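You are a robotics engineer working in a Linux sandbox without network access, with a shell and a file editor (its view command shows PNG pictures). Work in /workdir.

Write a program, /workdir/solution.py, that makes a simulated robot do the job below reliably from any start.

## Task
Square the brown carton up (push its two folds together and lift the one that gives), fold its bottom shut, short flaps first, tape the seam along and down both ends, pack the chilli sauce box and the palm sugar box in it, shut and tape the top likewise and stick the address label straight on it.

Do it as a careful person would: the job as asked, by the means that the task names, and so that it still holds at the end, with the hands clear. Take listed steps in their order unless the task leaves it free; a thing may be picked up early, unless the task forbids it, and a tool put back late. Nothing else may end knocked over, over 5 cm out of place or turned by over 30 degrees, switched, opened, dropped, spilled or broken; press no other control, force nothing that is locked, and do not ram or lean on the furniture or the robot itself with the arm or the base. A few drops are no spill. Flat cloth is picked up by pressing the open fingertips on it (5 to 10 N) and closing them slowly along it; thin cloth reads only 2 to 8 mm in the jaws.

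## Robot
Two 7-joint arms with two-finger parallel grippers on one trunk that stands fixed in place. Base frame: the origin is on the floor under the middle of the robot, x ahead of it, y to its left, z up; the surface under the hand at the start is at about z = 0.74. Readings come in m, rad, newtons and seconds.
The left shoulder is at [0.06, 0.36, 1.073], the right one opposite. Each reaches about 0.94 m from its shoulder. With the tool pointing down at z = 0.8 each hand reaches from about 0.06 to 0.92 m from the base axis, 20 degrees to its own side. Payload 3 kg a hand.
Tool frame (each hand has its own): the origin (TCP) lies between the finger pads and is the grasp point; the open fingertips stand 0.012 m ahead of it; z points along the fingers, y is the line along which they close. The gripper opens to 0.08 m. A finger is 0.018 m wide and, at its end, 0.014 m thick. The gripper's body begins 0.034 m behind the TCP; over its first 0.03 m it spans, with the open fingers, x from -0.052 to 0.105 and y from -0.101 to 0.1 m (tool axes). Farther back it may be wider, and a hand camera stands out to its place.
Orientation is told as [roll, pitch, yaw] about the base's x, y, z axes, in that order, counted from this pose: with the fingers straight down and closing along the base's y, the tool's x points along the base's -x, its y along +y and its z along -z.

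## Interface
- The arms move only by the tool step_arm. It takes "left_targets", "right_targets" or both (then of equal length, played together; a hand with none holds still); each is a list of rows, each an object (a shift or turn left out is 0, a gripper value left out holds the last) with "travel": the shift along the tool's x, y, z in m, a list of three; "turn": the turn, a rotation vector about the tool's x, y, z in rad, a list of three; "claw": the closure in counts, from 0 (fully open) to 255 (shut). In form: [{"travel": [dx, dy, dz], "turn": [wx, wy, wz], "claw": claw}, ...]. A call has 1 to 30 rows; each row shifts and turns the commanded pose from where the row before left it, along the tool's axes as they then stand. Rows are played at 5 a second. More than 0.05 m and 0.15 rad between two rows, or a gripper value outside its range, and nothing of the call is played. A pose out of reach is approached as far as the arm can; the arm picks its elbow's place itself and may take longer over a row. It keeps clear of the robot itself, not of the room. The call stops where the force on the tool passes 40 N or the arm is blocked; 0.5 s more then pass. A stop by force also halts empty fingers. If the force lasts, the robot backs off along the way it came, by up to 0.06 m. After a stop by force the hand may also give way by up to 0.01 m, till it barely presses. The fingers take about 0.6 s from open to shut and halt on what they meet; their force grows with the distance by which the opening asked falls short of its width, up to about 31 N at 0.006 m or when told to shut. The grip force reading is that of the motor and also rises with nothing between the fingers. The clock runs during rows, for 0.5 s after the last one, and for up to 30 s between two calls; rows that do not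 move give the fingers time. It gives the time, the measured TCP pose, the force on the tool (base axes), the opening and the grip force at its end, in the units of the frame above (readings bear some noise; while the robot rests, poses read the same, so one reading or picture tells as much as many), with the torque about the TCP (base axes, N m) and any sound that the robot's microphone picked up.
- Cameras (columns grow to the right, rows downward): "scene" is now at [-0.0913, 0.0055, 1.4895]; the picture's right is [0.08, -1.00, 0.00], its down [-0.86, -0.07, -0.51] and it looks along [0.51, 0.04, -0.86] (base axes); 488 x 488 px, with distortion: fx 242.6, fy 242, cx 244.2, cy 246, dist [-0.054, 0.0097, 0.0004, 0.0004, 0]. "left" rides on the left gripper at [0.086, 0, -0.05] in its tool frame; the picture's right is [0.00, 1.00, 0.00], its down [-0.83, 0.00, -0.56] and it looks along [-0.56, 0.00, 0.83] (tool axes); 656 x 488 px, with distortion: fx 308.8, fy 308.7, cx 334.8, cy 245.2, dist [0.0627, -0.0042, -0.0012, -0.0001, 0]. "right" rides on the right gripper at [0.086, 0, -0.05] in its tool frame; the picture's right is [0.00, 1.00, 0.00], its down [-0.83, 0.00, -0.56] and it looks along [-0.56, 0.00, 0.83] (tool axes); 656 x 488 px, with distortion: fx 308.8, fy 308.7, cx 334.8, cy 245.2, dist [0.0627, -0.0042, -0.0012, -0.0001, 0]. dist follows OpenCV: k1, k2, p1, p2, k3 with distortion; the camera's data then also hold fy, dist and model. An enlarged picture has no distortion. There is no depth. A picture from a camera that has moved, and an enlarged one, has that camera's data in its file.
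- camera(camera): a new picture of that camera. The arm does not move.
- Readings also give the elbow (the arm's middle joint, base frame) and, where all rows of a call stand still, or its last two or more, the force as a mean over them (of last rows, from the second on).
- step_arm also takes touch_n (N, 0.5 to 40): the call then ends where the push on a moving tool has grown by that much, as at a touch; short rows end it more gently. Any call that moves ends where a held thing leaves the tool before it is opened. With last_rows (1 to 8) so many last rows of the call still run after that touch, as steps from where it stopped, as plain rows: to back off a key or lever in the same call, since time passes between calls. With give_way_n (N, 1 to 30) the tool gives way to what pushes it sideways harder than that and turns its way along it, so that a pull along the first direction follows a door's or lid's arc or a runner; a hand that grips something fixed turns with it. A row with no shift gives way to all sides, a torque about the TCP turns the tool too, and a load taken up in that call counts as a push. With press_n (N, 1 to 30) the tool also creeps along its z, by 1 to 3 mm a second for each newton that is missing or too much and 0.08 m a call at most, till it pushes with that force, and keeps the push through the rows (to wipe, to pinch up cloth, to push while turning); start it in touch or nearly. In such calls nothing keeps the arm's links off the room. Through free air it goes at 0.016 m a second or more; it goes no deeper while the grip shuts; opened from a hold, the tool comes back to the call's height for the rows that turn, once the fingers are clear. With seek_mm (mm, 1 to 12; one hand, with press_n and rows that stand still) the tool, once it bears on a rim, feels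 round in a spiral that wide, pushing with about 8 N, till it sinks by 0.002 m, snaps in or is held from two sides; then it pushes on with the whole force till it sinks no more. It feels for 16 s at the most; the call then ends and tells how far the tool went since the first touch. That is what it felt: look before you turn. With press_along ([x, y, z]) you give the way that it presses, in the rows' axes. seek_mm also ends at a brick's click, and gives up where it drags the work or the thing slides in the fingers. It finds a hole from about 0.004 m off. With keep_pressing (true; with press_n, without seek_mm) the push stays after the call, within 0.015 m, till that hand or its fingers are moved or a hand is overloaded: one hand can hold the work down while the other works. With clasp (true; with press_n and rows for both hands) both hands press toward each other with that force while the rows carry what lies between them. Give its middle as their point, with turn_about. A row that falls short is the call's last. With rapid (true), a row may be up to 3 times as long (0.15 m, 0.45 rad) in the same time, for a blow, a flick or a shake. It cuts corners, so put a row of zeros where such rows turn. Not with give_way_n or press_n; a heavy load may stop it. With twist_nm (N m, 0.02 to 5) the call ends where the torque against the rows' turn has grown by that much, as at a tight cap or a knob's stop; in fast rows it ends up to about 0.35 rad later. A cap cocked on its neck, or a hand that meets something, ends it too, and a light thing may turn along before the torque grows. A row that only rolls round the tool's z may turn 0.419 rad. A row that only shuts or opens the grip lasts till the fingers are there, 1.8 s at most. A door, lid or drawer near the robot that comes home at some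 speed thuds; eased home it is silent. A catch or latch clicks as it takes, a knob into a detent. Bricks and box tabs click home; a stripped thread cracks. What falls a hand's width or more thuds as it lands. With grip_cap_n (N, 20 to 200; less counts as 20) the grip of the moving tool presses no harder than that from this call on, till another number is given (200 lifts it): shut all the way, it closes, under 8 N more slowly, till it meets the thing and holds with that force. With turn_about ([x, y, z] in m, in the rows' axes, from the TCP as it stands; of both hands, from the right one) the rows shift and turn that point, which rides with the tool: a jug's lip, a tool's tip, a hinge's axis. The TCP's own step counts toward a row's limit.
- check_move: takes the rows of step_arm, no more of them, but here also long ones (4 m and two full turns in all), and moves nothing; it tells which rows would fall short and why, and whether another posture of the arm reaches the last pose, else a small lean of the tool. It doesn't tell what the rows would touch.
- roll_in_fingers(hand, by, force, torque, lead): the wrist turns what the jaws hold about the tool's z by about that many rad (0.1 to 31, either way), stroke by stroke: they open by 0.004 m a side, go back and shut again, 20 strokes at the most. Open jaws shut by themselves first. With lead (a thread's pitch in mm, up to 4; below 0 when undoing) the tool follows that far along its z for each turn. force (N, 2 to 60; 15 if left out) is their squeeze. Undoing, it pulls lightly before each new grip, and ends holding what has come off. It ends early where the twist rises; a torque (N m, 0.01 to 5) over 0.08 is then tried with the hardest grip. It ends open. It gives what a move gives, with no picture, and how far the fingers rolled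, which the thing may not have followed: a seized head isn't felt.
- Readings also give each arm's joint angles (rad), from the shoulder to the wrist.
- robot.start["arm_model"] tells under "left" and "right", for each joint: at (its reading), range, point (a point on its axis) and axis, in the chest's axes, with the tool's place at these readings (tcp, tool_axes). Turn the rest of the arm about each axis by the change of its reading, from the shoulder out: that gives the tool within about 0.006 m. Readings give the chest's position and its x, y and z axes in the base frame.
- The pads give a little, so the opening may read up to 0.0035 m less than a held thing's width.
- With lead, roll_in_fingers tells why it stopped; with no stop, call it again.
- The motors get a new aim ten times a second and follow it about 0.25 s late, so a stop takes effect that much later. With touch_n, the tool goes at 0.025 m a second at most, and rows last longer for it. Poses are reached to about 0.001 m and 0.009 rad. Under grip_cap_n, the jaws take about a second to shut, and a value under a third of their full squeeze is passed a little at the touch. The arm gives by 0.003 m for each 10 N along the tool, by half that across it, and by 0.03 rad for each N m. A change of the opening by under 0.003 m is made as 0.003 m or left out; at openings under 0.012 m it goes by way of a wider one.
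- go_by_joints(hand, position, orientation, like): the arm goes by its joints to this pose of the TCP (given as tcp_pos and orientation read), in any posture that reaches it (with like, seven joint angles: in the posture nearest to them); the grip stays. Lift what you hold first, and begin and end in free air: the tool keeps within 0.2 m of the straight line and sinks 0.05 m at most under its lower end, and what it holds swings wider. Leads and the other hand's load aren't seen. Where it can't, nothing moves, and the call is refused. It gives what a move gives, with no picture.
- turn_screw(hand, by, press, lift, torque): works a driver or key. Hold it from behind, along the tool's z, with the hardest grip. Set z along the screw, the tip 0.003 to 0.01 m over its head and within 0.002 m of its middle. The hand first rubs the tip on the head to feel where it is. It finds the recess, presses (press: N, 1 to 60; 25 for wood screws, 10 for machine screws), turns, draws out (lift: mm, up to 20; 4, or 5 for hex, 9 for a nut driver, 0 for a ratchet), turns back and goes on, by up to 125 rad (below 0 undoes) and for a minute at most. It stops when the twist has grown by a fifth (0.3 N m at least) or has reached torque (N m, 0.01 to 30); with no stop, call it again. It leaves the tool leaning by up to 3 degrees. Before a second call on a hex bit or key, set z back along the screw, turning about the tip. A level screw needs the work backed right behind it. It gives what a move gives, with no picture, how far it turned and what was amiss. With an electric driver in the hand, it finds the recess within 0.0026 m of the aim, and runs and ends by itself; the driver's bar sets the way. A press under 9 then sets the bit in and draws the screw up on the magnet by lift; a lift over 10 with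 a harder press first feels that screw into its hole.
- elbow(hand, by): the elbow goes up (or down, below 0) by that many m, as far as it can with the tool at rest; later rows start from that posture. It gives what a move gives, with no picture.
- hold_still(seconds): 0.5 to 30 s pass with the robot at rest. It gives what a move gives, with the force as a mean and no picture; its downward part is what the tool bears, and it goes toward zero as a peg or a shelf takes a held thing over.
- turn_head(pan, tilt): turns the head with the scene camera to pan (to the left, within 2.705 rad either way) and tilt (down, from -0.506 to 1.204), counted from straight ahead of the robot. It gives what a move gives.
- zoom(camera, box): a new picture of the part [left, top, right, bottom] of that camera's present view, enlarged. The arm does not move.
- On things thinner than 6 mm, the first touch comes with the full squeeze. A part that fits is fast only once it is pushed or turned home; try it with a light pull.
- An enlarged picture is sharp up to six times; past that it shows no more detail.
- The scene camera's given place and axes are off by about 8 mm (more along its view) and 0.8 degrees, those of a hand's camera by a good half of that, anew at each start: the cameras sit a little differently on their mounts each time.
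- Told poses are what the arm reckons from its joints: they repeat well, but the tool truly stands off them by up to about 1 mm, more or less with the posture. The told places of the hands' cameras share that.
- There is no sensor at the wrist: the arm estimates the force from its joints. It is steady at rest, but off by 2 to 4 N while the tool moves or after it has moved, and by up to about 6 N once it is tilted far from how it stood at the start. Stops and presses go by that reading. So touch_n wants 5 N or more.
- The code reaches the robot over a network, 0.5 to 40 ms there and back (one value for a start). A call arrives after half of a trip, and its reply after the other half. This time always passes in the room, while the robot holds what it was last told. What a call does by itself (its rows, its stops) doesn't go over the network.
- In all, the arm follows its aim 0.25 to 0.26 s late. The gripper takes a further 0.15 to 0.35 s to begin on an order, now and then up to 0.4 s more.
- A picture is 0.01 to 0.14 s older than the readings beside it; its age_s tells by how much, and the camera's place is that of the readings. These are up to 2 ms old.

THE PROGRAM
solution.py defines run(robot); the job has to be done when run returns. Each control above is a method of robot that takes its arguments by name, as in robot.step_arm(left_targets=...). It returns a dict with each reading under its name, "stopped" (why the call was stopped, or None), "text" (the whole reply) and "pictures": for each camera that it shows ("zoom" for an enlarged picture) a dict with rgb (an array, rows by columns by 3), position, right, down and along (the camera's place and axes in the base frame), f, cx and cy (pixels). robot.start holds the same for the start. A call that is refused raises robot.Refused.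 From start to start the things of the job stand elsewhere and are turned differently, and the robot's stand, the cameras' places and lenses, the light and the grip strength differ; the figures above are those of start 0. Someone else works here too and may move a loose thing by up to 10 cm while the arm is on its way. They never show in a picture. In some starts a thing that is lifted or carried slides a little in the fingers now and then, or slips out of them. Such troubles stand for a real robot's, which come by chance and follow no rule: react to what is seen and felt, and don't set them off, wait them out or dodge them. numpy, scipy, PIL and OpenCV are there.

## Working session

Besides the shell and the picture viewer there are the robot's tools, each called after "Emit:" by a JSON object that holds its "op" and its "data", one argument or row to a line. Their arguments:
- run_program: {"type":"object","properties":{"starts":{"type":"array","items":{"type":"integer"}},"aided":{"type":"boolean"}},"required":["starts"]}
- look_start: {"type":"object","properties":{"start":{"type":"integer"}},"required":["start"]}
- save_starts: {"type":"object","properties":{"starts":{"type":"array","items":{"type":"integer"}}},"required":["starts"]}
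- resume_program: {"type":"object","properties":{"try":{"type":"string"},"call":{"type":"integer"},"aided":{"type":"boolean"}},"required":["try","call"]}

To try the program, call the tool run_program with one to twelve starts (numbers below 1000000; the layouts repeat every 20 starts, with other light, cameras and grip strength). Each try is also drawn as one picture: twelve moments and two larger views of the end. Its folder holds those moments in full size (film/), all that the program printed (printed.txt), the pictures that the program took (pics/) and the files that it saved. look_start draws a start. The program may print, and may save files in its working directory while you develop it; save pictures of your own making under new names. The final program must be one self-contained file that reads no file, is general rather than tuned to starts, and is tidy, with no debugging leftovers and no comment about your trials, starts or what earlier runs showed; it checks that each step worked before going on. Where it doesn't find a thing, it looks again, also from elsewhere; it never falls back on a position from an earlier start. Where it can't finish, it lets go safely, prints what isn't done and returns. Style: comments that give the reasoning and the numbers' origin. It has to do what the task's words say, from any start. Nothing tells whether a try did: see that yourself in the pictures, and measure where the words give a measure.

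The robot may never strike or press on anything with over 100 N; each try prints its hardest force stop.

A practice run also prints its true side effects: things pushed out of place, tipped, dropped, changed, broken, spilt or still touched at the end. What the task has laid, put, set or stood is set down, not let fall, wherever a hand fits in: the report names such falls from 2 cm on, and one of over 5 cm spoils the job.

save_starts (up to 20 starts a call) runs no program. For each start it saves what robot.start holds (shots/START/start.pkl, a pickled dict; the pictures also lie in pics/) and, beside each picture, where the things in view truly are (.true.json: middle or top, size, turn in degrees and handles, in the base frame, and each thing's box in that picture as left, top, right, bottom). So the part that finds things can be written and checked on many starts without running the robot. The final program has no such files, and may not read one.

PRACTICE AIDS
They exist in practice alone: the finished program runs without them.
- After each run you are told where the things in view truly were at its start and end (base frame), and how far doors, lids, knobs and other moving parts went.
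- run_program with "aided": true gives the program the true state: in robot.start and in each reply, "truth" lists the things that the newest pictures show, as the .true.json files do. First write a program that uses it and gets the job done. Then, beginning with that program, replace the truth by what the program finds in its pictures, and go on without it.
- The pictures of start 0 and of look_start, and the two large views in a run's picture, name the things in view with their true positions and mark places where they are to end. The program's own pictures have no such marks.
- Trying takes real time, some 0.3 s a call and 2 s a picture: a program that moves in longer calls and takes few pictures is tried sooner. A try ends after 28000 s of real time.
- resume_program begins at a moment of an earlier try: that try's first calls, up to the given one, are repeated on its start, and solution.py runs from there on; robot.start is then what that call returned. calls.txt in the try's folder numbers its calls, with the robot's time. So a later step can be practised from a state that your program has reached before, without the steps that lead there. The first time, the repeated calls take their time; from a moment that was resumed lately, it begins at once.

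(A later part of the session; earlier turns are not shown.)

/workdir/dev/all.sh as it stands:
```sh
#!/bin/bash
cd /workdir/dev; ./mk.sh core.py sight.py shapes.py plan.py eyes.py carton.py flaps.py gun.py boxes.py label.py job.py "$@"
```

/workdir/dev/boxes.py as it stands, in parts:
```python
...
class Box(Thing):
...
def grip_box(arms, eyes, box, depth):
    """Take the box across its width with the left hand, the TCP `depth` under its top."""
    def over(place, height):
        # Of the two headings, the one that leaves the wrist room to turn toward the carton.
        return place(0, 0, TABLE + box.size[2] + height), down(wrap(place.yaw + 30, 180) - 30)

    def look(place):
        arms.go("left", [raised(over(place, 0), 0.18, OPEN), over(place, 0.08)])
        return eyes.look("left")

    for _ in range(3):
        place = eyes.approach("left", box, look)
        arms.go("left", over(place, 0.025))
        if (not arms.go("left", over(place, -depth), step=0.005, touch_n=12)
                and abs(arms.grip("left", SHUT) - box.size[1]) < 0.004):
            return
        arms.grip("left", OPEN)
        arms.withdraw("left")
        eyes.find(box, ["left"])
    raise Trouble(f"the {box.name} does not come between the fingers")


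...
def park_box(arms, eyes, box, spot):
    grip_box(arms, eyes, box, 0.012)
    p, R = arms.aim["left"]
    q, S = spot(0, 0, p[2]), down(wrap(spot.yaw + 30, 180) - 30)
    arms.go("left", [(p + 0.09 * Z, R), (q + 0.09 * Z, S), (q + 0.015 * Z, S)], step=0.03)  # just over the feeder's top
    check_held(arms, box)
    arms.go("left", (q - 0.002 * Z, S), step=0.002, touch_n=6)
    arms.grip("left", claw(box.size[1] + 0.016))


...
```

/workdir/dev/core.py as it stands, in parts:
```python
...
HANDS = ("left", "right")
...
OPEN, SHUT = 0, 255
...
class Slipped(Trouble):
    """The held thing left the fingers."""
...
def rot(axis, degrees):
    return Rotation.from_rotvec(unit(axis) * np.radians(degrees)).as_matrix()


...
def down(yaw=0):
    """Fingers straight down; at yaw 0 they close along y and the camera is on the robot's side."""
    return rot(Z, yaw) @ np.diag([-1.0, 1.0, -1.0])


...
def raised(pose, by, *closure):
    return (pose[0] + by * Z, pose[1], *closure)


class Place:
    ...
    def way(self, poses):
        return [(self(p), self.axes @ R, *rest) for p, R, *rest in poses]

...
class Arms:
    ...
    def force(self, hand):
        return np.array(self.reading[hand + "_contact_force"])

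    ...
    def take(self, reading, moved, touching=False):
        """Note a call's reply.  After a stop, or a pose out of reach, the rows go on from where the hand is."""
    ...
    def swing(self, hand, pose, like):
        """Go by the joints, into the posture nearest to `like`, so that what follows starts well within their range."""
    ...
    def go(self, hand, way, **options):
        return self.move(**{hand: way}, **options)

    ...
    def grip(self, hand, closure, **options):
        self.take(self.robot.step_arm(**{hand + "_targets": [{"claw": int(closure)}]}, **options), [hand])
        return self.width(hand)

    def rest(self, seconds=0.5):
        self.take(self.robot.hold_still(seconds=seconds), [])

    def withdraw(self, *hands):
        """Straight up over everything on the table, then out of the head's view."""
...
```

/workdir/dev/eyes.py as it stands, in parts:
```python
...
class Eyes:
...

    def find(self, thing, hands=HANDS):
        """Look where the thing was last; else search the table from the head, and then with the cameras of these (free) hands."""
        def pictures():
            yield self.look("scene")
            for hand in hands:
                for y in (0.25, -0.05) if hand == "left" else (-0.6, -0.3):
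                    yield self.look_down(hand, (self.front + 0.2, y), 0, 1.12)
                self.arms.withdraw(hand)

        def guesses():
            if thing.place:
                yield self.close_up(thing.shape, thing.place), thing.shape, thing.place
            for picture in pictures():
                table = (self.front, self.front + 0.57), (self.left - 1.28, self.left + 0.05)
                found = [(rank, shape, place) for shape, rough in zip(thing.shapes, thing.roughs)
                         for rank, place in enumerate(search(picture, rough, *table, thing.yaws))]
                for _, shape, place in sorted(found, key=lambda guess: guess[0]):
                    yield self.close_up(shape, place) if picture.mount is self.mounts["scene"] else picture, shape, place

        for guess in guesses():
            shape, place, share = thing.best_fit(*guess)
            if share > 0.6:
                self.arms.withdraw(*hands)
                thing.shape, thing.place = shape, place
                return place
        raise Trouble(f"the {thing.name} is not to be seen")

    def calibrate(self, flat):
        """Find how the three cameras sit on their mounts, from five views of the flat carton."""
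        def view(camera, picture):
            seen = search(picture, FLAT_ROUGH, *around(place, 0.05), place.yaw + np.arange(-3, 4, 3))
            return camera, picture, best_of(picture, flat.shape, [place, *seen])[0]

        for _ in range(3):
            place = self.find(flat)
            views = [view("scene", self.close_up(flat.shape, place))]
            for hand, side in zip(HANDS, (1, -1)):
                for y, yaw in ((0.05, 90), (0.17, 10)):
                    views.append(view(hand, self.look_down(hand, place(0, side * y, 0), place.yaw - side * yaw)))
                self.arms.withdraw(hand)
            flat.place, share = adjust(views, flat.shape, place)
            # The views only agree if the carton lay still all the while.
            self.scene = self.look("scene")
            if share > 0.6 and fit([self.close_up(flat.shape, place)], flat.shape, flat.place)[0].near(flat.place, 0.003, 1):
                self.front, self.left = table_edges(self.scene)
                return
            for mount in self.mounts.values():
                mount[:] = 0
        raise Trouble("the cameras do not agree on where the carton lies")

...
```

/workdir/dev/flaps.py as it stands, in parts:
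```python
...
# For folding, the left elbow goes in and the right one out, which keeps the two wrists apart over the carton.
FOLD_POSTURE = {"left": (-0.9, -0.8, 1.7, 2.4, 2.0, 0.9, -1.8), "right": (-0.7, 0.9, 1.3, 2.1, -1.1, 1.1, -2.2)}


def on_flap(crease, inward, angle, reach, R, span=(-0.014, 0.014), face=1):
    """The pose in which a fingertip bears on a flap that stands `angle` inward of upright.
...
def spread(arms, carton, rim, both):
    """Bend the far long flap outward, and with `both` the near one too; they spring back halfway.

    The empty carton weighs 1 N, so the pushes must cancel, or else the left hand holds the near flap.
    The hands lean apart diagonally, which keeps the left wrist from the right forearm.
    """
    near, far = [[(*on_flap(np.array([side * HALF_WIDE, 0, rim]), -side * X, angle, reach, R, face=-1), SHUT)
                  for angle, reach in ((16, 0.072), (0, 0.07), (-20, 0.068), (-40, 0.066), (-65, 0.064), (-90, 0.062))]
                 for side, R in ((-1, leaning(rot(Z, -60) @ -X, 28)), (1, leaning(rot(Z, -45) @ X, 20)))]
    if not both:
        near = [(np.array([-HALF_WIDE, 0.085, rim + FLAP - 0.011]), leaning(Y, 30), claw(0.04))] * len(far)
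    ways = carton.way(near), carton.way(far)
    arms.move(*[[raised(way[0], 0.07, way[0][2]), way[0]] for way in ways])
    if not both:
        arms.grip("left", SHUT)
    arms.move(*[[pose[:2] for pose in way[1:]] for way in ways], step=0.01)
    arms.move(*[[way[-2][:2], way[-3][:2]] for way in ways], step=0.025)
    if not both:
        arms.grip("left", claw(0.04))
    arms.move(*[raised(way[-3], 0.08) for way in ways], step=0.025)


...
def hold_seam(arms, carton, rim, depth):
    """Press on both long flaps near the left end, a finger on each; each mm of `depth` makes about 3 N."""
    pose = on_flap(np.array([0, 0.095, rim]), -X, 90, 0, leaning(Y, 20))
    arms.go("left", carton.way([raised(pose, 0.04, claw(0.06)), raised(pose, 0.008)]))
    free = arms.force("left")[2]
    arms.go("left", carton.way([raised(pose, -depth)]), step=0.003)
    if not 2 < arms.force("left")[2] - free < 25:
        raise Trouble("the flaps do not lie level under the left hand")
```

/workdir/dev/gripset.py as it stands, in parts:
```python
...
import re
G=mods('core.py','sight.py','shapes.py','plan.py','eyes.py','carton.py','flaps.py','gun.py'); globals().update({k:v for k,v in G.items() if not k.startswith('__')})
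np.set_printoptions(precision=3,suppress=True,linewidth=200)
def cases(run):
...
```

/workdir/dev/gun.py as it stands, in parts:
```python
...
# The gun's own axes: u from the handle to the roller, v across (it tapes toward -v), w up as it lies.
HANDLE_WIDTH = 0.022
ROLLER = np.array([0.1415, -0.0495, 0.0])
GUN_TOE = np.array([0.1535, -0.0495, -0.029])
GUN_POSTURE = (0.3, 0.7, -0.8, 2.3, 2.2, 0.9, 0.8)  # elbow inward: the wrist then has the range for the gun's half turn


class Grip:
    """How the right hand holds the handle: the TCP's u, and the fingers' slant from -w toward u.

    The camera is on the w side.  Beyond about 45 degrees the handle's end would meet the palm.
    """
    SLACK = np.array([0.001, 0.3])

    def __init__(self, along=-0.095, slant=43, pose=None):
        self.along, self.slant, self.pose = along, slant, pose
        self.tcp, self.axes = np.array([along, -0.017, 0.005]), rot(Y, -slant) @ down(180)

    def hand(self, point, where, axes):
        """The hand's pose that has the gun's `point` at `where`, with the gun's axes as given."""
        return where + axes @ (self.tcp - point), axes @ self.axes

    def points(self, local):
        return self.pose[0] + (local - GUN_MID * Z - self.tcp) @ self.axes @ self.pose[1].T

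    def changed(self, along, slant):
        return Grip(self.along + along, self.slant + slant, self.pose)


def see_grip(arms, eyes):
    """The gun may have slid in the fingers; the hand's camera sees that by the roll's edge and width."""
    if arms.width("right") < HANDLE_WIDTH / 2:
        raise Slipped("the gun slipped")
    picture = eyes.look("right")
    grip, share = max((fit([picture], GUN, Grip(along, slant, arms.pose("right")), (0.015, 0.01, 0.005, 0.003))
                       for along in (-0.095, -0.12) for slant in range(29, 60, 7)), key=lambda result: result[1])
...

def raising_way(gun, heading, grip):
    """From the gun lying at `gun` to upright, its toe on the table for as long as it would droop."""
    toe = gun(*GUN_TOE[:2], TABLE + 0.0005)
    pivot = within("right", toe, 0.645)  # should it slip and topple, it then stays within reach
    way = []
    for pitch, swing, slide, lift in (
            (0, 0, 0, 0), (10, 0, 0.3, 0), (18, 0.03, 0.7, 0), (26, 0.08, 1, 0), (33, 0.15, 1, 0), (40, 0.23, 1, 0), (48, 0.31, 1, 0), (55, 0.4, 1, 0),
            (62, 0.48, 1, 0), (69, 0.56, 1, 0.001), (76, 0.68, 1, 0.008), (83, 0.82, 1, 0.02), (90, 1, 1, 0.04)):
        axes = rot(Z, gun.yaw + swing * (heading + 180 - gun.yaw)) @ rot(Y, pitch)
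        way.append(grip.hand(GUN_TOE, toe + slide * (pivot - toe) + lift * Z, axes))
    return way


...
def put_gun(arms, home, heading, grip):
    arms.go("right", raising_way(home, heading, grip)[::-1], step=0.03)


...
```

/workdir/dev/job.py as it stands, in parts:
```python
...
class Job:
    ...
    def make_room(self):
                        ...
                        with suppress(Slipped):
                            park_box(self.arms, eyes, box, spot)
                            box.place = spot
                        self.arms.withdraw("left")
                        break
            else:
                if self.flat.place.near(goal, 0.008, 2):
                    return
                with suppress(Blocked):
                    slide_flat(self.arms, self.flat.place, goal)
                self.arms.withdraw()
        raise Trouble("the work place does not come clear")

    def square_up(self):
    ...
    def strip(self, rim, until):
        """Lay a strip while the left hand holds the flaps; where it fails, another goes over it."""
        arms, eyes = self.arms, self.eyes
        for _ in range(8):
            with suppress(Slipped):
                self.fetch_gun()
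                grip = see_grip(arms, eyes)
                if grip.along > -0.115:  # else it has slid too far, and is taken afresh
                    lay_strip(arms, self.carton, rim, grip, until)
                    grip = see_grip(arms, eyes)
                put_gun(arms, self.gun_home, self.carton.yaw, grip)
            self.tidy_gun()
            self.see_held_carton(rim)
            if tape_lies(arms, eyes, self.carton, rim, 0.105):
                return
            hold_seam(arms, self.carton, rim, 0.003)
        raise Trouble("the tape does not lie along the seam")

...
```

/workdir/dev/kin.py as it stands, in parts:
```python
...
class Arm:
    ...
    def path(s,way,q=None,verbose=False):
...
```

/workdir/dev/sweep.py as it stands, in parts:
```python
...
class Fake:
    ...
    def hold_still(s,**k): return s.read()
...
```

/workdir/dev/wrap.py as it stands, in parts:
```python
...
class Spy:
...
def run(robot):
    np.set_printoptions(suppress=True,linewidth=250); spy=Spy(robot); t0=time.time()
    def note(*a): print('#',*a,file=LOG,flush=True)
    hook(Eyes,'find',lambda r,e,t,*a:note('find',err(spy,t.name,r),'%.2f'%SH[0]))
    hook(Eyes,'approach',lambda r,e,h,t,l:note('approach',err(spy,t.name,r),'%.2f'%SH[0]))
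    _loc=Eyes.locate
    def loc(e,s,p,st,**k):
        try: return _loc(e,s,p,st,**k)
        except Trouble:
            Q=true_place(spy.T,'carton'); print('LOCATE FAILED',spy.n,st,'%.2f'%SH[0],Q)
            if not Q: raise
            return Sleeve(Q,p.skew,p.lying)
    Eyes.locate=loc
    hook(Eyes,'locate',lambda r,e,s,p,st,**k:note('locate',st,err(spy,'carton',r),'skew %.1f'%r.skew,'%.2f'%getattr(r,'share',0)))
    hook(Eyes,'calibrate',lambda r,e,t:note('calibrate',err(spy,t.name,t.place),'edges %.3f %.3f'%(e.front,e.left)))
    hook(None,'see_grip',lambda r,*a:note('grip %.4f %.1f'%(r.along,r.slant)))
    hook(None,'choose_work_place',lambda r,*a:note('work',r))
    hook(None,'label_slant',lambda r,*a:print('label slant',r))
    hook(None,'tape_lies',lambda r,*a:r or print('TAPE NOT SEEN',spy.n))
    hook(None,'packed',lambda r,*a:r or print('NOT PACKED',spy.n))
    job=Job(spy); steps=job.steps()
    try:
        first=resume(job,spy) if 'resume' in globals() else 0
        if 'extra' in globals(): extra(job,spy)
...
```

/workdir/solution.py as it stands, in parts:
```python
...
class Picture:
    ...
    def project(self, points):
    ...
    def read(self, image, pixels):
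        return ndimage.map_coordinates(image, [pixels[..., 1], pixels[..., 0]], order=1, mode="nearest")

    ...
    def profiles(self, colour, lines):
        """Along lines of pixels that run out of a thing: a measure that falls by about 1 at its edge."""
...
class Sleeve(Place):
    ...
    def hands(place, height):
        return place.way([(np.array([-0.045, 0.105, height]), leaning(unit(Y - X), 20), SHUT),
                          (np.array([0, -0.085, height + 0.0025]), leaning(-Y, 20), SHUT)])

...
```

```bash
cd /workdir; for f in runs/098*/trace.txt runs/095*/trace.txt; do s=${f#runs/}; a=$(grep -m1 'go_b grip_gun' $f | sed -e 's/.* r\[/[/; s/F\[[^]]*\] w[0-9.]*//'); b=$(grep -B1 -m1 'camera.*see_grip' $f | head -1 | sed -e 's/.*q\[/[/' | cut -c1-38); c=$(grep -m1 -B1 'tidy_gun' $f | head -1| sed -e 's/.*q\[/[/' | cut -c1-38); [ -n "$a" ] && echo "${s:9:3} $a | $b | $c"; done
```

```text
301 [ 0.617 -0.536  1.024]  q[ 1.1  0.5 -1.6  2.3  1.5  0.9  1.3]  | [ 0.3  0.1 -0.5  2.2  1.5  0.3 -1.7]  | [ 0.5  0.9 -0.9  2.2  2.1  1.   0.9] 
303 [ 0.531 -0.604  1.024]  q[-0.6 -0.1  0.1  2.5  1.3  0.4  1.4]  | [-1.8  0.7  1.3  2.3 -0.4  0.1 -0.5]  | [-1.8  1.3  1.   2.5  0.2 -0.4  1.5] 
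305 [ 0.536 -0.552  1.024]  q[-0.4 -0.2 -0.   2.5  1.3  0.4  1.5]  | [-1.7  0.6  1.3  2.3 -0.4  0.1 -0.5]  | [-1.6  1.1  1.1  2.5  0.4 -0.5  1.5] 
307 [ 0.556 -0.458  1.024]  q[ 0.  -0.2 -0.1  2.6  1.5  0.   1.6]  | [-1.6  0.5  1.3  2.3 -0.6 -0.  -0.2]  | [ 0.7  0.7 -0.8  2.4  2.5  0.7  0.8] 
308 [ 0.55  -0.523  1.024]  q[-0.5 -0.1  0.1  2.5  1.2  0.6  1.3]  | [-1.5  0.5  1.2  2.3 -0.6 -0.1 -0.1]  | [-1.5  1.   1.   2.4  0.5 -0.2  1.2] 
309 [ 0.487 -0.604  1.024]  q[-0.6 -0.2 -0.   2.6  1.2  0.5  1.4]  | [-1.8  0.7  1.3  2.3 -0.3  0.1 -0.7]  | [-1.5  1.   1.4  1.8 -1.2  1.3  1.9] s
315 [ 0.548 -0.61   1.024]  q[-0.5 -0.1 -0.   2.4  1.2  0.5  1.4]  | [-1.8  0.7  1.3  2.3 -0.4  0.1 -0.5]  | [-0.5  0.2  0.   2.5  1.1  0.3  1.3] s
316 [ 0.579 -0.693  1.025]  q[ 0.5  0.8 -1.5  2.   1.6  1.4  1.1]  | [ 0.8  0.6 -1.4  2.1  1.6  1.  -1.8]  | [ 0.1  1.  -0.9  2.   1.8  1.2  0.8] 
319 [ 0.434 -0.662  1.024]  q[-0.7 -0.2 -0.   2.6  1.1  0.7  1.3]  | [-1.9  0.7  1.4  2.2 -0.1  0.3 -1. ]  | [-2.   1.   0.9  2.6 -0.2 -0.2  1.8] 
200 [ 0.503 -0.552  1.024]  q[-0.4 -0.3 -0.   2.6  1.2  0.5  1.4]  | [-1.6  0.6  1.3  2.3 -0.4  0.  -0.5]  | [-1.9  1.3  1.7  2.3 -1.5  0.6  0.3] s
204 [ 0.533 -0.604  1.024]  q[-0.6 -0.1  0.1  2.5  1.3  0.5  1.4]  | [-1.8  0.7  1.3  2.3 -0.5  0.1 -0.5]  | [-1.6  1.   1.   2.5  0.3 -0.4  1.6] 
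206 [ 0.666 -0.612  1.023]  q[ 0.8  0.9 -1.5  2.1  1.8  1.2  1.5]  | [ 0.9  0.6 -1.4  2.1  1.7  0.9 -1.8]  | [ 0.5  1.2 -1.   2.   2.2  1.   1.2] 
212 [ 0.478 -0.593  1.024]  q[-0.5 -0.3 -0.   2.6  1.3  0.4  1.4]  | [-1.8  0.7  1.4  2.2 -0.2  0.2 -0.8]  | [-1.7  1.   1.   2.6  0.3 -0.5  1.6] 
219 [ 0.431 -0.661  1.024]  q[-0.8 -0.2 -0.   2.6  1.1  0.7  1.3]  | [-1.8  0.7  1.4  2.2 -0.1  0.2 -0.9]  | [-2.   1.   0.9  2.6 -0.2 -0.2  1.8] 
```

```bash
cd /workdir/dev; cat > ed.py <<'E'
def sub(f,a,b):
    f='/workdir/dev/'+f; s=open(f).read(); assert s.count(a)==1,(f,a,s.count(a)); open(f,'w').write(s.replace(a,b))
def cut(f,a,b,new):
    f='/workdir/dev/'+f; s=open(f).read(); i=s.index(a); j=s.index(b,i) if b else len(s); open(f,'w').write(s[:i]+new+s[j:])
E
python3 - <<'E'
from ed import *
cut('gun.py','HANDLE_WIDTH =','def raising_way','''HANDLE_WIDTH = 0.022
HANDLE_FRONT = np.array([-0.0225, -0.017, 0.015])  # the upper edge of its end at the roll
ROLLER = np.array([0.1415, -0.0495, 0.0])
GUN_TOE = np.array([0.1535, -0.0495, -0.029])
GUN_POSTURE = (1.0, 0.6, -1.65, 2.4, 1.5, 1.0, 1.25)  # elbow inward: the wrist then has the range for the gun's half turn


class Grip:
    """How the right hand holds the gun, which has slid `slide` out of the fingers since it was taken."""
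    # The fingers slant from -w toward u, the camera on the w side.  Beyond about 45 degrees the handle would meet the palm.
    AXES = rot(Y, -43) @ down(180)

    def __init__(self, slide=0.0):
        self.slide, self.tcp = slide, np.array([-0.095 - slide, -0.017, 0.005])

    def hand(self, point, where, axes):
        """The hand's pose that has the gun's `point` at `where`, with the gun's axes as given."""
        return where + axes @ (self.tcp - point), axes @ self.AXES


def see_grip(arms, eyes):
    """How far the gun has slid, from where the red handle ends in the hand's picture."""
    if arms.width("right") < HANDLE_WIDTH / 2:
        raise Slipped("the gun slipped")
    picture, (p, R) = eyes.look("right"), arms.pose("right")
    slides = np.arange(-0.02, 0.03, 0.0005)
    line = p + (HANDLE_FRONT + slides[:, None] * X - Grip().tcp) @ Grip.AXES @ R.T
    redness = picture.profiles("plain red", picture.project(line)[None])[0]
    slide = slides[np.argmin(redness > redness[0] / 2)]
    # Where that end is not in its line, the fingers are near the other one.
    return Grip(slide if slide > -0.008 else 0.05)


''')
sub('job.py','if grip.along > -0.115:  # else it has slid too far, and is taken afresh','if grip.slide < 0.02:  # else it is put down and taken afresh')
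sub('gun.py','''    arms.go("right", raising_way(home, heading, grip)[::-1], step=0.03)''','''    with suppress(Short):  # the wrist may come to its end a little early; the gun then sinks the rest of the way
        arms.go("right", raising_way(home, heading, grip)[::-1], step=0.03)''')
sub('wrap.py',"note('grip %.4f %.1f'%(r.along,r.slant))","note('grip %.4f 43'%r.slide)")
sub('flaps.py','''    arms.go("left", carton.way([raised(pose, -depth)]), step=0.003)
    if not 2 < arms.force("left")[2] - free < 25:
''','''    for more in (0, 0.001, 0.002, 0.003):
        arms.go("left", carton.way([raised(pose, -depth - more)]), step=0.003)
        push = arms.force("left")[2] - free
        if push > 3:
            break
    if not 3 < push < 25:
''')
sub('flaps.py','''    ways = carton.way(near), carton.way(far)
''','''    ways = carton.way(near), carton.way(far)
    if both:
        arms.swing("left", raised(ways[0][0], 0.15), SPREAD_POSTURE)
''')
sub('flaps.py','''-1.1, 1.1, -2.2)}
''','''-1.1, 1.1, -2.2)}
# For spreading the near flap, the left elbow goes forward; else hand and forearm would be in line, where the wrist locks.
SPREAD_POSTURE = (-0.5, 0.8, 1.4, 2.3, -1.4, 0.7, 1.0)
''')
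sub('boxes.py','''    grip_box(arms, eyes, box, 0.012)
''','''    grip_box(arms, eyes, box, min(0.012, box.size[2] - 0.046))  # which keeps the hand's body 5 mm over the feeder's top
''')
sub('boxes.py','''        if (not arms.go("left", over(place, -depth), step=0.005, touch_n=12)
                and abs(arms.grip("left", SHUT) - box.size[1]) < 0.004):
            return
''','''        with suppress(Blocked):
            if (not arms.go("left", over(place, -depth), step=0.005, touch_n=12)
                    and abs(arms.grip("left", SHUT) - box.size[1]) < 0.004):
                return
''')
sub('eyes.py','''    def find(self, thing, hands=HANDS):
        """Look where the thing was last; else search the table from the head, and then with the cameras of these (free) hands."""
''','''    def find(self, thing, hands=HANDS, least=0.6):
        """Look where the thing was last; else search the table from the head, and then with the cameras of these (free) hands.

        It is found once the share `least` of its outline lies on edges in a picture.
        """
''')
sub('eyes.py','''            if share > 0.6:
                self.arms.withdraw(*hands)''','''            if share > least:
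                self.arms.withdraw(*hands)''')
sub('eyes.py','''            place = self.find(flat)
''','''            flat.place = None
            place = self.find(flat, least=0.4)  # till the mounts are known, the outline misses by a few mm
''')
sub('core.py','''    def rest(self, seconds=0.5):
        self.take(self.robot.hold_still(seconds=seconds), [])

''','')
sub('wrap.py',"lambda r,e,t,*a:note('find'","lambda r,e,t,*a,**k:note('find'")
E
cat > /tmp/g3.py <<'E'
import sys; sys.path.insert(0,'/workdir/dev')
from gripset import *
class A:
    def width(s,h): return 0.022
    def pose(s,h): return s.p
    def look(s,h): return s.P
o=[]
for f,D,P,pose,was in [c for r in('098','095','090','088') for c in cases(r)]:
    a=A(); a.p=pose; a.P=P; o.append((see_grip(a,a).slide,-0.095-was[0],was[1]))
o=np.array(o); d=o[:,0]-o[:,1]; print(len(o),np.percentile(d,[5,25,50,75,95])*1000,np.percentile(o[:,0],[5,25,50,75,95])*1000); print(o[np.abs(d)>0.002])
E
python3 /tmp/g3.py; grep -n 'rest(' *.py | grep -v set.py | head; ./all.sh wrap.py; python3 -m py_compile ../solution.py
```

```text
142 [-2.1   -1.275  0.2    0.775  1.295] [-0.5  0.   1.   1.5  3. ]
[[ 0.     0.002 43.3  ]
 [ 0.001  0.003 43.1  ]
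 [ 0.002  0.004 43.2  ]
 [ 0.002  0.005 43.1  ]
 [ 0.003  0.005 48.7  ]
 [ 0.001  0.003 43.6  ]
 [-0.002  0.    44.9  ]
 [ 0.05   0.066  4.5  ]
 [ 0.05   0.029 36.   ]
 [-0.001  0.001 43.1  ]
 [-0.     0.002 43.3  ]]
1626 /workdir/solution.py
```

Emit:
{"op": "run_program", "data": {
  "starts": [400,402,403,404,407,410,411,413,414,417,418,419],
  "aided": true
}}

```text
start 400: the program ran to its end; ended at 56 s after 60 calls; force stops 1, the hardest at 40 N; side effects: none; picture: runs/099_start400/film.png
truly, at the start (base frame, m): brown carton middle [0.43, -0.037, 0.742], turned -68.0 degrees; chilli sauce box middle [0.462, 0.191, 0.775], turned 8.0 degrees; brown carton inside top [0.388, -0.054, 0.828], turned -68.0 degrees; palm sugar box middle [0.472, 0.337, 0.765], turned -175.0 degrees; address label middle [0.646, 0.199, 0.815], turned -116.0 degrees; brown carton back top flap middle [0.581, -0.16, 0.752], turned to 0.0 degrees (shut 90.0, open 0.0); brown carton back wall middle [0.494, -0.195, 0.752], turned to 178.0 degrees (shut 90.0, open 0.0); brown carton front top flap middle [0.517, -0.002, 0.742], turned to 0.0 degrees (shut 90.0, open 0.0); brown carton left top flap middle [0.5, 0.029, 0.749], turned to 0.0 degrees (shut 90.0, open 0.0); brown carton back bottom flap middle [0.407, -0.23, 0.752], turned to 0.0 degrees (shut 90.0, open 0.0); brown carton left wall middle [0.417, -0.005, 0.749], turned to 2.0 degrees (shut 90.0, open 0.0); leaflet middle [0.78, -0.174, 0.873], turned -93.0 degrees; brown carton front bottom flap middle [0.343, -0.073, 0.742], turned to 0.0 degrees (shut 90.0, open 0.0); brown carton left bottom flap middle [0.333, -0.039, 0.749], turned to 0.0 degrees (shut 90.0, open 0.0); label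 feeder middle [0.67, 0.188, 0.777], turned -116.0 degrees
truly, at the end (base frame, m): chilli sauce box middle [0.511, 0.277, 0.775], turned 8.0 degrees; brown carton inside top [0.388, -0.054, 0.828], turned -68.0 degrees; palm sugar box middle [0.472, 0.337, 0.765], turned -175.0 degrees; address label middle [0.646, 0.199, 0.815], turned -116.0 degrees; red tape gun middle [0.589, -0.509, 0.769], turned 16.0 degrees; label feeder middle [0.67, 0.188, 0.777], turned -116.0 degrees
truly, parts that move: brown carton back top flap turns from 90 (shut) to 0 (open) degrees: 0 at the start, 0 to 0 on the way, 0 at the end; brown carton back wall turns from 90 (shut) to 0 (open) degrees: 178 at the start, 178 to 178 on the way, 178 at the end; brown carton front top flap turns from 90 (shut) to 0 (open) degrees: 0 at the start, 0 to 0 on the way, 0 at the end; brown carton left top flap turns from 90 (shut) to 0 (open) degrees: 0 at the start, 0 to 0 on the way, 0 at the end; brown carton back bottom flap turns from 90 (shut) to 0 (open) degrees: 0 at the start, 0 to 0 on the way, 0 at the end; brown carton left wall turns from 90 (shut) to 0 (open) degrees: 2 at the start, 2 to 2 on the way, 2 at the end; brown carton front bottom flap turns from 90 (shut) to 0 (open) degrees: 0 at the start, 0 to 0 on the way, 0 at the end; brown carton left bottom flap turns from 90 (shut) to 0 (open) degrees: 0 at the start, 0 to 0 on the way, 0 at the end
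SPY 45 park_box grip_box:1238 stopped in row 8 (left hand): the force on the tool passed its limit at 40 N (the readings are from after the stop); the commanded pose is now the measured one ['stops so far: 1, the hardest at 40 N']
TROUBLE call 57 the chilli sauce box does not come between the fingers [('prepare', 1376), ('make_room', 1397), ('park_box', 1253), ('grip_box', 1244)]

start 402: the program ran to its end; ended at 937 s after 512 calls; force stops 0; side effects: none; picture: runs/099_start402/film.png
truly, at the start (base frame, m): brown carton middle [0.577, -0.103, 0.742], turned -88.0 degrees; chilli sauce box middle [0.614, 0.184, 0.775], turned -94.0 degrees; brown carton inside top [0.533, -0.105, 0.828], turned -88.0 degrees; palm sugar box middle [0.522, 0.249, 0.765], turned -85.0 degrees; address label middle [0.79, 0.13, 0.815], turned -110.0 degrees; brown carton back bottom flap middle [0.489, -0.276, 0.752], turned to 0.0 degrees (shut 90.0, open 0.0); brown carton back wall middle [0.583, -0.273, 0.752], turned to 178.0 degrees (shut 90.0, open 0.0); brown carton front bottom flap middle [0.484, -0.107, 0.742], turned to 0.0 degrees (shut 90.0, open 0.0); brown carton left bottom flap middle [0.486, -0.071, 0.749], turned to 0.0 degrees (shut 90.0, open 0.0); brown carton back top flap middle [0.677, -0.27, 0.752], turned to 0.0 degrees (shut 90.0, open 0.0); brown carton left wall middle [0.576, -0.068, 0.749], turned to 2.0 degrees (shut 90.0, open 0.0); brown carton front top flap middle [0.671, -0.1, 0.742], turned to 0.0 degrees (shut 90.0, open 0.0); brown carton left top flap middle [0.666, -0.065, 0.749], turned to 0.0 degrees (shut 90.0, open 0.0); label feeder middle [0.815, 0.121, 0.777], turned -110.0 degrees
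truly, at the end (base frame, m): brown carton middle [0.682, -0.058, 0.792], turned -77.0 degrees; address label middle [0.644, -0.076, 0.846], turned -166.0 degrees; brown carton left wall middle [0.57, 0.038, 0.792], turned to 88.4 degrees (shut 90.0, open 0.0); brown carton left top flap middle [0.581, -0.003, 0.839], turned to 89.7 degrees (shut 90.0, open 0.0)
truly, parts that move: brown carton back bottom flap turns from 90 (shut) to 0 (open) degrees: 0 at the start, -89.5 to 90 on the way, 90 at the end; brown carton back wall turns from 90 (shut) to 0 (open) degrees: 178 at the start, 45 to 178 on the way, 91.6 at the end; brown carton front bottom flap turns from 90 (shut) to 0 (open) degrees: 0 at the start, -1.9 to 90 on the way, 90 at the end; brown carton left bottom flap turns from 90 (shut) to 0 (open) degrees: 0 at the start, 0 to 89.7 on the way, 89.7 at the end; brown carton back top flap turns from 90 (shut) to 0 (open) degrees: 0 at the start, -88.7 to 90.3 on the way, 90 at the end; brown carton left wall turns from 90 (shut) to 0 (open) degrees: 2 at the start, 2 to 135 on the way, 88.4 at the end; brown carton front top flap turns from 90 (shut) to 0 (open) degrees: 0 at the start, -90.1 to 90.3 on the way, 90 at the end; brown carton left top flap turns from 90 (shut) to 0 (open) degrees: 0 at the start, 0 to 90 on the way, 89.7 at the end
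SPY 225 strip fetch_gun:1465 stopped in row 16 (right hand): the held thing left the tool; the commanded pose is now the measured one []
TAPE NOT SEEN 249
SPY 327  pack_box:1272 stopped in row 6 (left hand): the held thing left the tool; the commanded pose is now the measured one []
NOT PACKED 329
label slant 0.133429240088887
done t=937 calls 512 real 1716

start 403: the program ran to its end; ended at 907 s after 488 calls; force stops 0; side effects: none; picture: runs/099_start403/film.png
truly, at the start (base frame, m): brown carton middle [0.605, -0.145, 0.742], turned -90.0 degrees; chilli sauce box middle [0.534, 0.062, 0.775], turned 26.0 degrees; brown carton inside top [0.56, -0.145, 0.828], turned -90.0 degrees; palm sugar box middle [0.547, 0.264, 0.765], turned -136.0 degrees; address label middle [0.725, 0.105, 0.815], turned -90.0 degrees; brown carton front bottom flap middle [0.511, -0.145, 0.742], turned to 0.0 degrees (shut 90.0, open 0.0); brown carton left bottom flap middle [0.515, -0.11, 0.749], turned to 0.0 degrees (shut 90.0, open 0.0); brown carton left wall middle [0.605, -0.11, 0.749], turned to 2.0 degrees (shut 90.0, open 0.0); brown carton back bottom flap middle [0.511, -0.315, 0.752], turned to 0.0 degrees (shut 90.0, open 0.0); brown carton back wall middle [0.605, -0.315, 0.752], turned to 178.0 degrees (shut 90.0, open 0.0); brown carton front top flap middle [0.699, -0.145, 0.742], turned to 0.0 degrees (shut 90.0, open 0.0); brown carton left top flap middle [0.695, -0.11, 0.749], turned to 0.0 degrees (shut 90.0, open 0.0); brown carton back top flap middle [0.699, -0.315, 0.752], turned to 0.0 degrees (shut 90.0, open 0.0); label feeder middle [0.751, 0.105, 0.777], turned -90.0 degrees
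truly, at the end (base frame, m): brown carton middle [0.639, -0.079, 0.792], turned -79.0 degrees; address label middle [0.601, -0.097, 0.845], turned -168.0 degrees; red tape gun middle [0.627, -0.573, 0.769], turned 9.0 degrees; brown carton left wall middle [0.531, 0.021, 0.792], turned to 88.0 degrees (shut 90.0, open 0.0); brown carton left top flap middle [0.541, -0.021, 0.839], turned to 89.7 degrees (shut 90.0, open 0.0)
truly, parts that move: brown carton front bottom flap turns from 90 (shut) to 0 (open) degrees: 0 at the start, -2.1 to 90 on the way, 90 at the end; brown carton left bottom flap turns from 90 (shut) to 0 (open) degrees: 0 at the start, 0 to 89.7 on the way, 89.7 at the end; brown carton left wall turns from 90 (shut) to 0 (open) degrees: 2 at the start, 2 to 135 on the way, 88 at the end; brown carton back bottom flap turns from 90 (shut) to 0 (open) degrees: 0 at the start, -89.4 to 90 on the way, 90 at the end; brown carton back wall turns from 90 (shut) to 0 (open) degrees: 178 at the start, 45 to 178 on the way, 92 at the end; brown carton front top flap turns from 90 (shut) to 0 (open) degrees: 0 at the start, -89.8 to 90.1 on the way, 89.9 at the end; brown carton left top flap turns from 90 (shut) to 0 (open) degrees: 0 at the start, 0 to 89.9 on the way, 89.7 at the end; brown carton back top flap turns from 90 (shut) to 0 (open) degrees: 0 at the start, -87.7 to 90.1 on the way, 89.9 at the end
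SPY 173 strip put_gun:1106 stopped in row 30 (right hand): the held thing left the tool; the commanded pose is now the measured one []
label slant 0.06155593199900977
done t=907 calls 488 real 1650

start 404: the program ran to its end; ended at 881 s after 468 calls; force stops 0; side effects: none; picture: runs/099_start404/film.png
truly, at the start (base frame, m): brown carton middle [0.605, -0.145, 0.742], turned -90.0 degrees; chilli sauce box middle [0.504, 0.037, 0.775], turned -7.0 degrees; brown carton inside top [0.56, -0.145, 0.828], turned -90.0 degrees; palm sugar box middle [0.49, 0.192, 0.765], turned -154.0 degrees; address label middle [0.725, 0.105, 0.815], turned -90.0 degrees; label feeder middle [0.751, 0.105, 0.777], turned -90.0 degrees; brown carton back bottom flap middle [0.511, -0.315, 0.752], turned to 0.0 degrees (shut 90.0, open 0.0); brown carton front bottom flap middle [0.511, -0.145, 0.742], turned to 0.0 degrees (shut 90.0, open 0.0); brown carton left bottom flap middle [0.515, -0.11, 0.749], turned to 0.0 degrees (shut 90.0, open 0.0); brown carton back wall middle [0.605, -0.315, 0.752], turned to 178.0 degrees (shut 90.0, open 0.0); brown carton left wall middle [0.605, -0.11, 0.749], turned to 2.0 degrees (shut 90.0, open 0.0); brown carton back top flap middle [0.699, -0.315, 0.752], turned to 0.0 degrees (shut 90.0, open 0.0); brown carton front top flap middle [0.699, -0.145, 0.742], turned to 0.0 degrees (shut 90.0, open 0.0); brown carton left top flap middle [0.695, -0.11, 0.749], turned to 0.0 degrees (shut 90.0, open 0.0)
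truly, at the end (base frame, m): brown carton middle [0.64, -0.077, 0.792], turned -78.0 degrees; address label middle [0.601, -0.095, 0.845], turned -167.0 degrees; red tape gun middle [0.633, -0.571, 0.769], turned 9.0 degrees; brown carton left wall middle [0.529, 0.021, 0.792], turned to 88.4 degrees (shut 90.0, open 0.0); brown carton left top flap middle [0.539, -0.021, 0.839], turned to 89.7 degrees (shut 90.0, open 0.0)
truly, parts that move: brown carton back bottom flap turns from 90 (shut) to 0 (open) degrees: 0 at the start, -87.3 to 90.1 on the way, 90 at the end; brown carton front bottom flap turns from 90 (shut) to 0 (open) degrees: 0 at the start, -2 to 90.1 on the way, 90 at the end; brown carton left bottom flap turns from 90 (shut) to 0 (open) degrees: 0 at the start, 0 to 89.8 on the way, 89.7 at the end; brown carton back wall turns from 90 (shut) to 0 (open) degrees: 178 at the start, 45 to 178 on the way, 91.6 at the end; brown carton left wall turns from 90 (shut) to 0 (open) degrees: 2 at the start, 2 to 135 on the way, 88.4 at the end; brown carton back top flap turns from 90 (shut) to 0 (open) degrees: 0 at the start, -88.9 to 90.3 on the way, 89.9 at the end; brown carton front top flap turns from 90 (shut) to 0 (open) degrees: 0 at the start, -88.6 to 90.3 on the way, 90 at the end; brown carton left top flap turns from 90 (shut) to 0 (open) degrees: 0 at the start, 0 to 90 on the way, 89.7 at the end
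label slant 0.58939194743553
done t=881 calls 468 real 1600

start 407: the program ran to its end; ended at 1039 s after 575 calls; force stops 0; side effects: none; picture: runs/099_start407/film.png
truly, at the start (base frame, m): brown carton middle [0.541, -0.046, 0.742], turned -89.0 degrees; chilli sauce box middle [0.477, 0.157, 0.775], turned -4.0 degrees; brown carton inside top [0.496, -0.046, 0.828], turned -89.0 degrees; palm sugar box middle [0.494, 0.284, 0.765], turned 49.0 degrees; address label middle [0.669, 0.27, 0.815], turned -125.0 degrees; brown carton back wall middle [0.543, -0.216, 0.752], turned to 178.0 degrees (shut 90.0, open 0.0); brown carton back bottom flap middle [0.449, -0.217, 0.752], turned to 0.0 degrees (shut 90.0, open 0.0); brown carton left wall middle [0.54, -0.011, 0.749], turned to 2.0 degrees (shut 90.0, open 0.0); brown carton front bottom flap middle [0.447, -0.047, 0.742], turned to 0.0 degrees (shut 90.0, open 0.0); brown carton left bottom flap middle [0.45, -0.012, 0.749], turned to 0.0 degrees (shut 90.0, open 0.0); brown carton back top flap middle [0.637, -0.214, 0.752], turned to 0.0 degrees (shut 90.0, open 0.0); brown carton front top flap middle [0.634, -0.044, 0.742], turned to 0.0 degrees (shut 90.0, open 0.0); brown carton left top flap middle [0.63, -0.009, 0.749], turned to 0.0 degrees (shut 90.0, open 0.0); label feeder middle [0.691, 0.255, 0.777], turned -125.0 degrees; red tape gun middle [0.648, -0.433, 0.769], turned 4.0 degrees
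truly, at the end (base frame, m): brown carton middle [0.587, -0.018, 0.792], turned -77.0 degrees; address label middle [0.55, -0.035, 0.845], turned -167.0 degrees; brown carton left top flap middle [0.487, 0.037, 0.839], turned to 89.7 degrees (shut 90.0, open 0.0); brown carton left wall middle [0.476, 0.079, 0.792], turned to 88.0 degrees (shut 90.0, open 0.0); label feeder middle [0.691, 0.255, 0.777], turned -125.0 degrees; brown carton front top flap middle [0.545, -0.027, 0.843], turned to 89.7 degrees (shut 90.0, open 0.0); red tape gun middle [0.658, -0.433, 0.769], turned 3.0 degrees
truly, parts that move: brown carton back wall turns from 90 (shut) to 0 (open) degrees: 178 at the start, 45 to 178 on the way, 92 at the end; brown carton back bottom flap turns from 90 (shut) to 0 (open) degrees: 0 at the start, -87.4 to 90.3 on the way, 90 at the end; brown carton left wall turns from 90 (shut) to 0 (open) degrees: 2 at the start, 2 to 135 on the way, 88 at the end; brown carton front bottom flap turns from 90 (shut) to 0 (open) degrees: 0 at the start, -1.8 to 90.2 on the way, 90 at the end; brown carton left bottom flap turns from 90 (shut) to 0 (open) degrees: 0 at the start, 0 to 90 on the way, 89.7 at the end; brown carton back top flap turns from 90 (shut) to 0 (open) degrees: 0 at the start, -90.5 to 90.1 on the way, 89.8 at the end; brown carton front top flap turns from 90 (shut) to 0 (open) degrees: 0 at the start, -89.4 to 89.9 on the way, 89.7 at the end; brown carton left top flap turns from 90 (shut) to 0 (open) degrees: 0 at the start, 0 to 89.8 on the way, 89.7 at the end
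SPY 53 make_room park_box:1256 stopped in row 4 (left hand): the held thing left the tool; the commanded pose is now the measured one []
SPY 66 make_room park_box:1256 stopped in row 6 (left hand): the held thing left the tool; the commanded pose is now the measured one []
SPY 242 strip fetch_gun:1465 stopped in row 6 (right hand): the held thing left the tool; the commanded pose is now the measured one []
TAPE NOT SEEN 280
SPY 304 strip put_gun:1106 stopped in row 4 (right hand): the held thing left the tool; the commanded pose is now the measured one []
SPY 304 strip put_gun:1106 ['heard: thud']
SPY 486 strip fetch_gun:1465 stopped in row 6 (right hand): the held thing left the tool; the commanded pose is now the measured one []
TAPE NOT SEEN 510
label slant 0.590207854083161
done t=1039 calls 575 real 1843

start 410: the program ran to its end; ended at 575 s after 327 calls; force stops 1, the hardest at 40 N; side effects: none; picture: runs/099_start410/film.png
truly, at the start (base frame, m): brown carton middle [0.605, -0.245, 0.742], turned -90.0 degrees; chilli sauce box middle [0.55, -0.04, 0.775], turned 2.0 degrees; brown carton inside top [0.56, -0.245, 0.828], turned -90.0 degrees; palm sugar box middle [0.616, 0.131, 0.765], turned -1.0 degrees; address label middle [0.725, 0.005, 0.815], turned -90.0 degrees; brown carton back bottom flap middle [0.511, -0.415, 0.752], turned to 0.0 degrees (shut 90.0, open 0.0); brown carton back wall middle [0.605, -0.415, 0.752], turned to 178.0 degrees (shut 90.0, open 0.0); label feeder middle [0.751, 0.005, 0.777], turned -90.0 degrees; brown carton front bottom flap middle [0.511, -0.245, 0.742], turned to 0.0 degrees (shut 90.0, open 0.0); brown carton left bottom flap middle [0.515, -0.21, 0.749], turned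 to 0.0 degrees (shut 90.0, open 0.0); brown carton back top flap middle [0.699, -0.415, 0.752], turned to 0.0 degrees (shut 90.0, open 0.0); brown carton left wall middle [0.605, -0.21, 0.749], turned to 2.0 degrees (shut 90.0, open 0.0); brown carton front top flap middle [0.699, -0.245, 0.742], turned to 0.0 degrees (shut 90.0, open 0.0); brown carton left top flap middle [0.695, -0.21, 0.749], turned to 0.0 degrees (shut 90.0, open 0.0); red tape gun middle [0.624, -0.671, 0.769], turned 10.0 degrees; jar lid middle [0.665, 0.47, 0.755], turned -90.0 degrees
truly, at the end (base frame, m): brown carton middle [0.477, -0.196, 0.792], turned 104.0 degrees; chilli sauce box middle [0.615, -0.178, 0.782], turned -76.0 degrees; brown carton inside top [0.561, -0.175, 0.748], turned 104.0 degrees; palm sugar box middle [0.528, -0.199, 0.772], turned -76.0 degrees; address label middle [0.725, 0.005, 0.815], turned -90.0 degrees; brown carton left top flap middle [0.581, -0.258, 0.867], turned to 50.6 degrees (shut 90.0, open 0.0); brown carton front top flap middle [0.454, -0.202, 0.88], turned to -32.6 degrees (shut 90.0, open 0.0); jar lid middle [0.665, 0.47, 0.755], turned -90.0 degrees; brown carton left wall middle [0.59, -0.29, 0.792], turned to 87.9 degrees (shut 90.0, open 0.0); red tape gun middle [0.628, -0.671, 0.769], turned 9.0 degrees
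truly, parts that move: brown carton back bottom flap turns from 90 (shut) to 0 (open) degrees: 0 at the start, -87.4 to 90.1 on the way, 90 at the end; brown carton back wall turns from 90 (shut) to 0 (open) degrees: 178 at the start, 45 to 178 on the way, 92.1 at the end; brown carton front bottom flap turns from 90 (shut) to 0 (open) degrees: 0 at the start, -2.8 to 90 on the way, 89.9 at the end; brown carton left bottom flap turns from 90 (shut) to 0 (open) degrees: 0 at the start, 0 to 89.8 on the way, 89.7 at the end; brown carton back top flap turns from 90 (shut) to 0 (open) degrees: 0 at the start, -88.4 to 2.5 on the way, -42.7 at the end; brown carton left wall turns from 90 (shut) to 0 (open) degrees: 2 at the start, 2 to 135 on the way, 87.9 at the end; brown carton front top flap turns from 90 (shut) to 0 (open) degrees: 0 at the start, -88.4 to 1.1 on the way, -32.6 at the end; brown carton left top flap turns from 90 (shut) to 0 (open) degrees: 0 at the start, 0 to 88.3 on the way, 50.6 at the end
SPY 320  shut_flaps:1001 stopped in row 10 (left hand): the force on the tool passed its limit at 40 N (the readings are from after the stop); the commanded pose is now the measured one ['stops so far: 1, the hardest at 40 N']
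TROUBLE call 320 stopped in row 10 (left hand): the force on the tool passed its limit at 40 N (the readings are from after the stop); the commanded pose is now the measured one [('<lambda>', 1361), ('shut', 1427), ('shut_flaps', 1001), ('go', 212), ('move', 177), ('take', 192)]

start 411: the program ran to its end; ended at 851 s after 456 calls; force stops 1, the hardest at 40 N; side effects: none; picture: runs/099_start411/film.png
truly, at the start (base frame, m): brown carton middle [0.553, -0.16, 0.742], turned -76.0 degrees; chilli sauce box middle [0.554, 0.027, 0.775], turned -5.0 degrees; brown carton inside top [0.51, -0.171, 0.828], turned -76.0 degrees; palm sugar box middle [0.564, 0.216, 0.765], turned -96.0 degrees; address label middle [0.763, 0.015, 0.815], turned -74.0 degrees; brown carton back bottom flap middle [0.503, -0.348, 0.752], turned to 0.0 degrees (shut 90.0, open 0.0); brown carton back wall middle [0.594, -0.325, 0.752], turned to 178.0 degrees (shut 90.0, open 0.0); brown carton front bottom flap middle [0.462, -0.183, 0.742], turned to 0.0 degrees (shut 90.0, open 0.0); brown carton left bottom flap middle [0.457, -0.148, 0.749], turned to 0.0 degrees (shut 90.0, open 0.0); brown carton left wall middle [0.545, -0.126, 0.749], turned to 2.0 degrees (shut 90.0, open 0.0); brown carton back top flap middle [0.685, -0.303, 0.752], turned to 0.0 degrees (shut 90.0, open 0.0); brown carton front top flap middle [0.644, -0.138, 0.742], turned to 0.0 degrees (shut 90.0, open 0.0); brown carton left top flap middle [0.632, -0.105, 0.749], turned to 0.0 degrees (shut 90.0, open 0.0); label feeder middle [0.788, 0.022, 0.777], turned -74.0 degrees
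truly, at the end (base frame, m): brown carton middle [0.643, -0.218, 0.792], turned -79.0 degrees; address label middle [0.604, -0.236, 0.845], turned -168.0 degrees; brown carton right top flap middle [0.571, -0.315, 0.839], turned to 89.7 degrees (shut 90.0, open 0.0); brown carton right wall middle [0.581, -0.357, 0.792], turned to 87.9 degrees (shut 90.0, open 0.0); brown carton back top flap middle [0.516, -0.249, 0.843], turned to 89.9 degrees (shut 90.0, open 0.0); brown carton back wall middle [0.473, -0.257, 0.792], turned to 92.1 degrees (shut 90.0, open 0.0); brown carton front top flap middle [0.6, -0.227, 0.843], turned to 89.8 degrees (shut 90.0, open 0.0)
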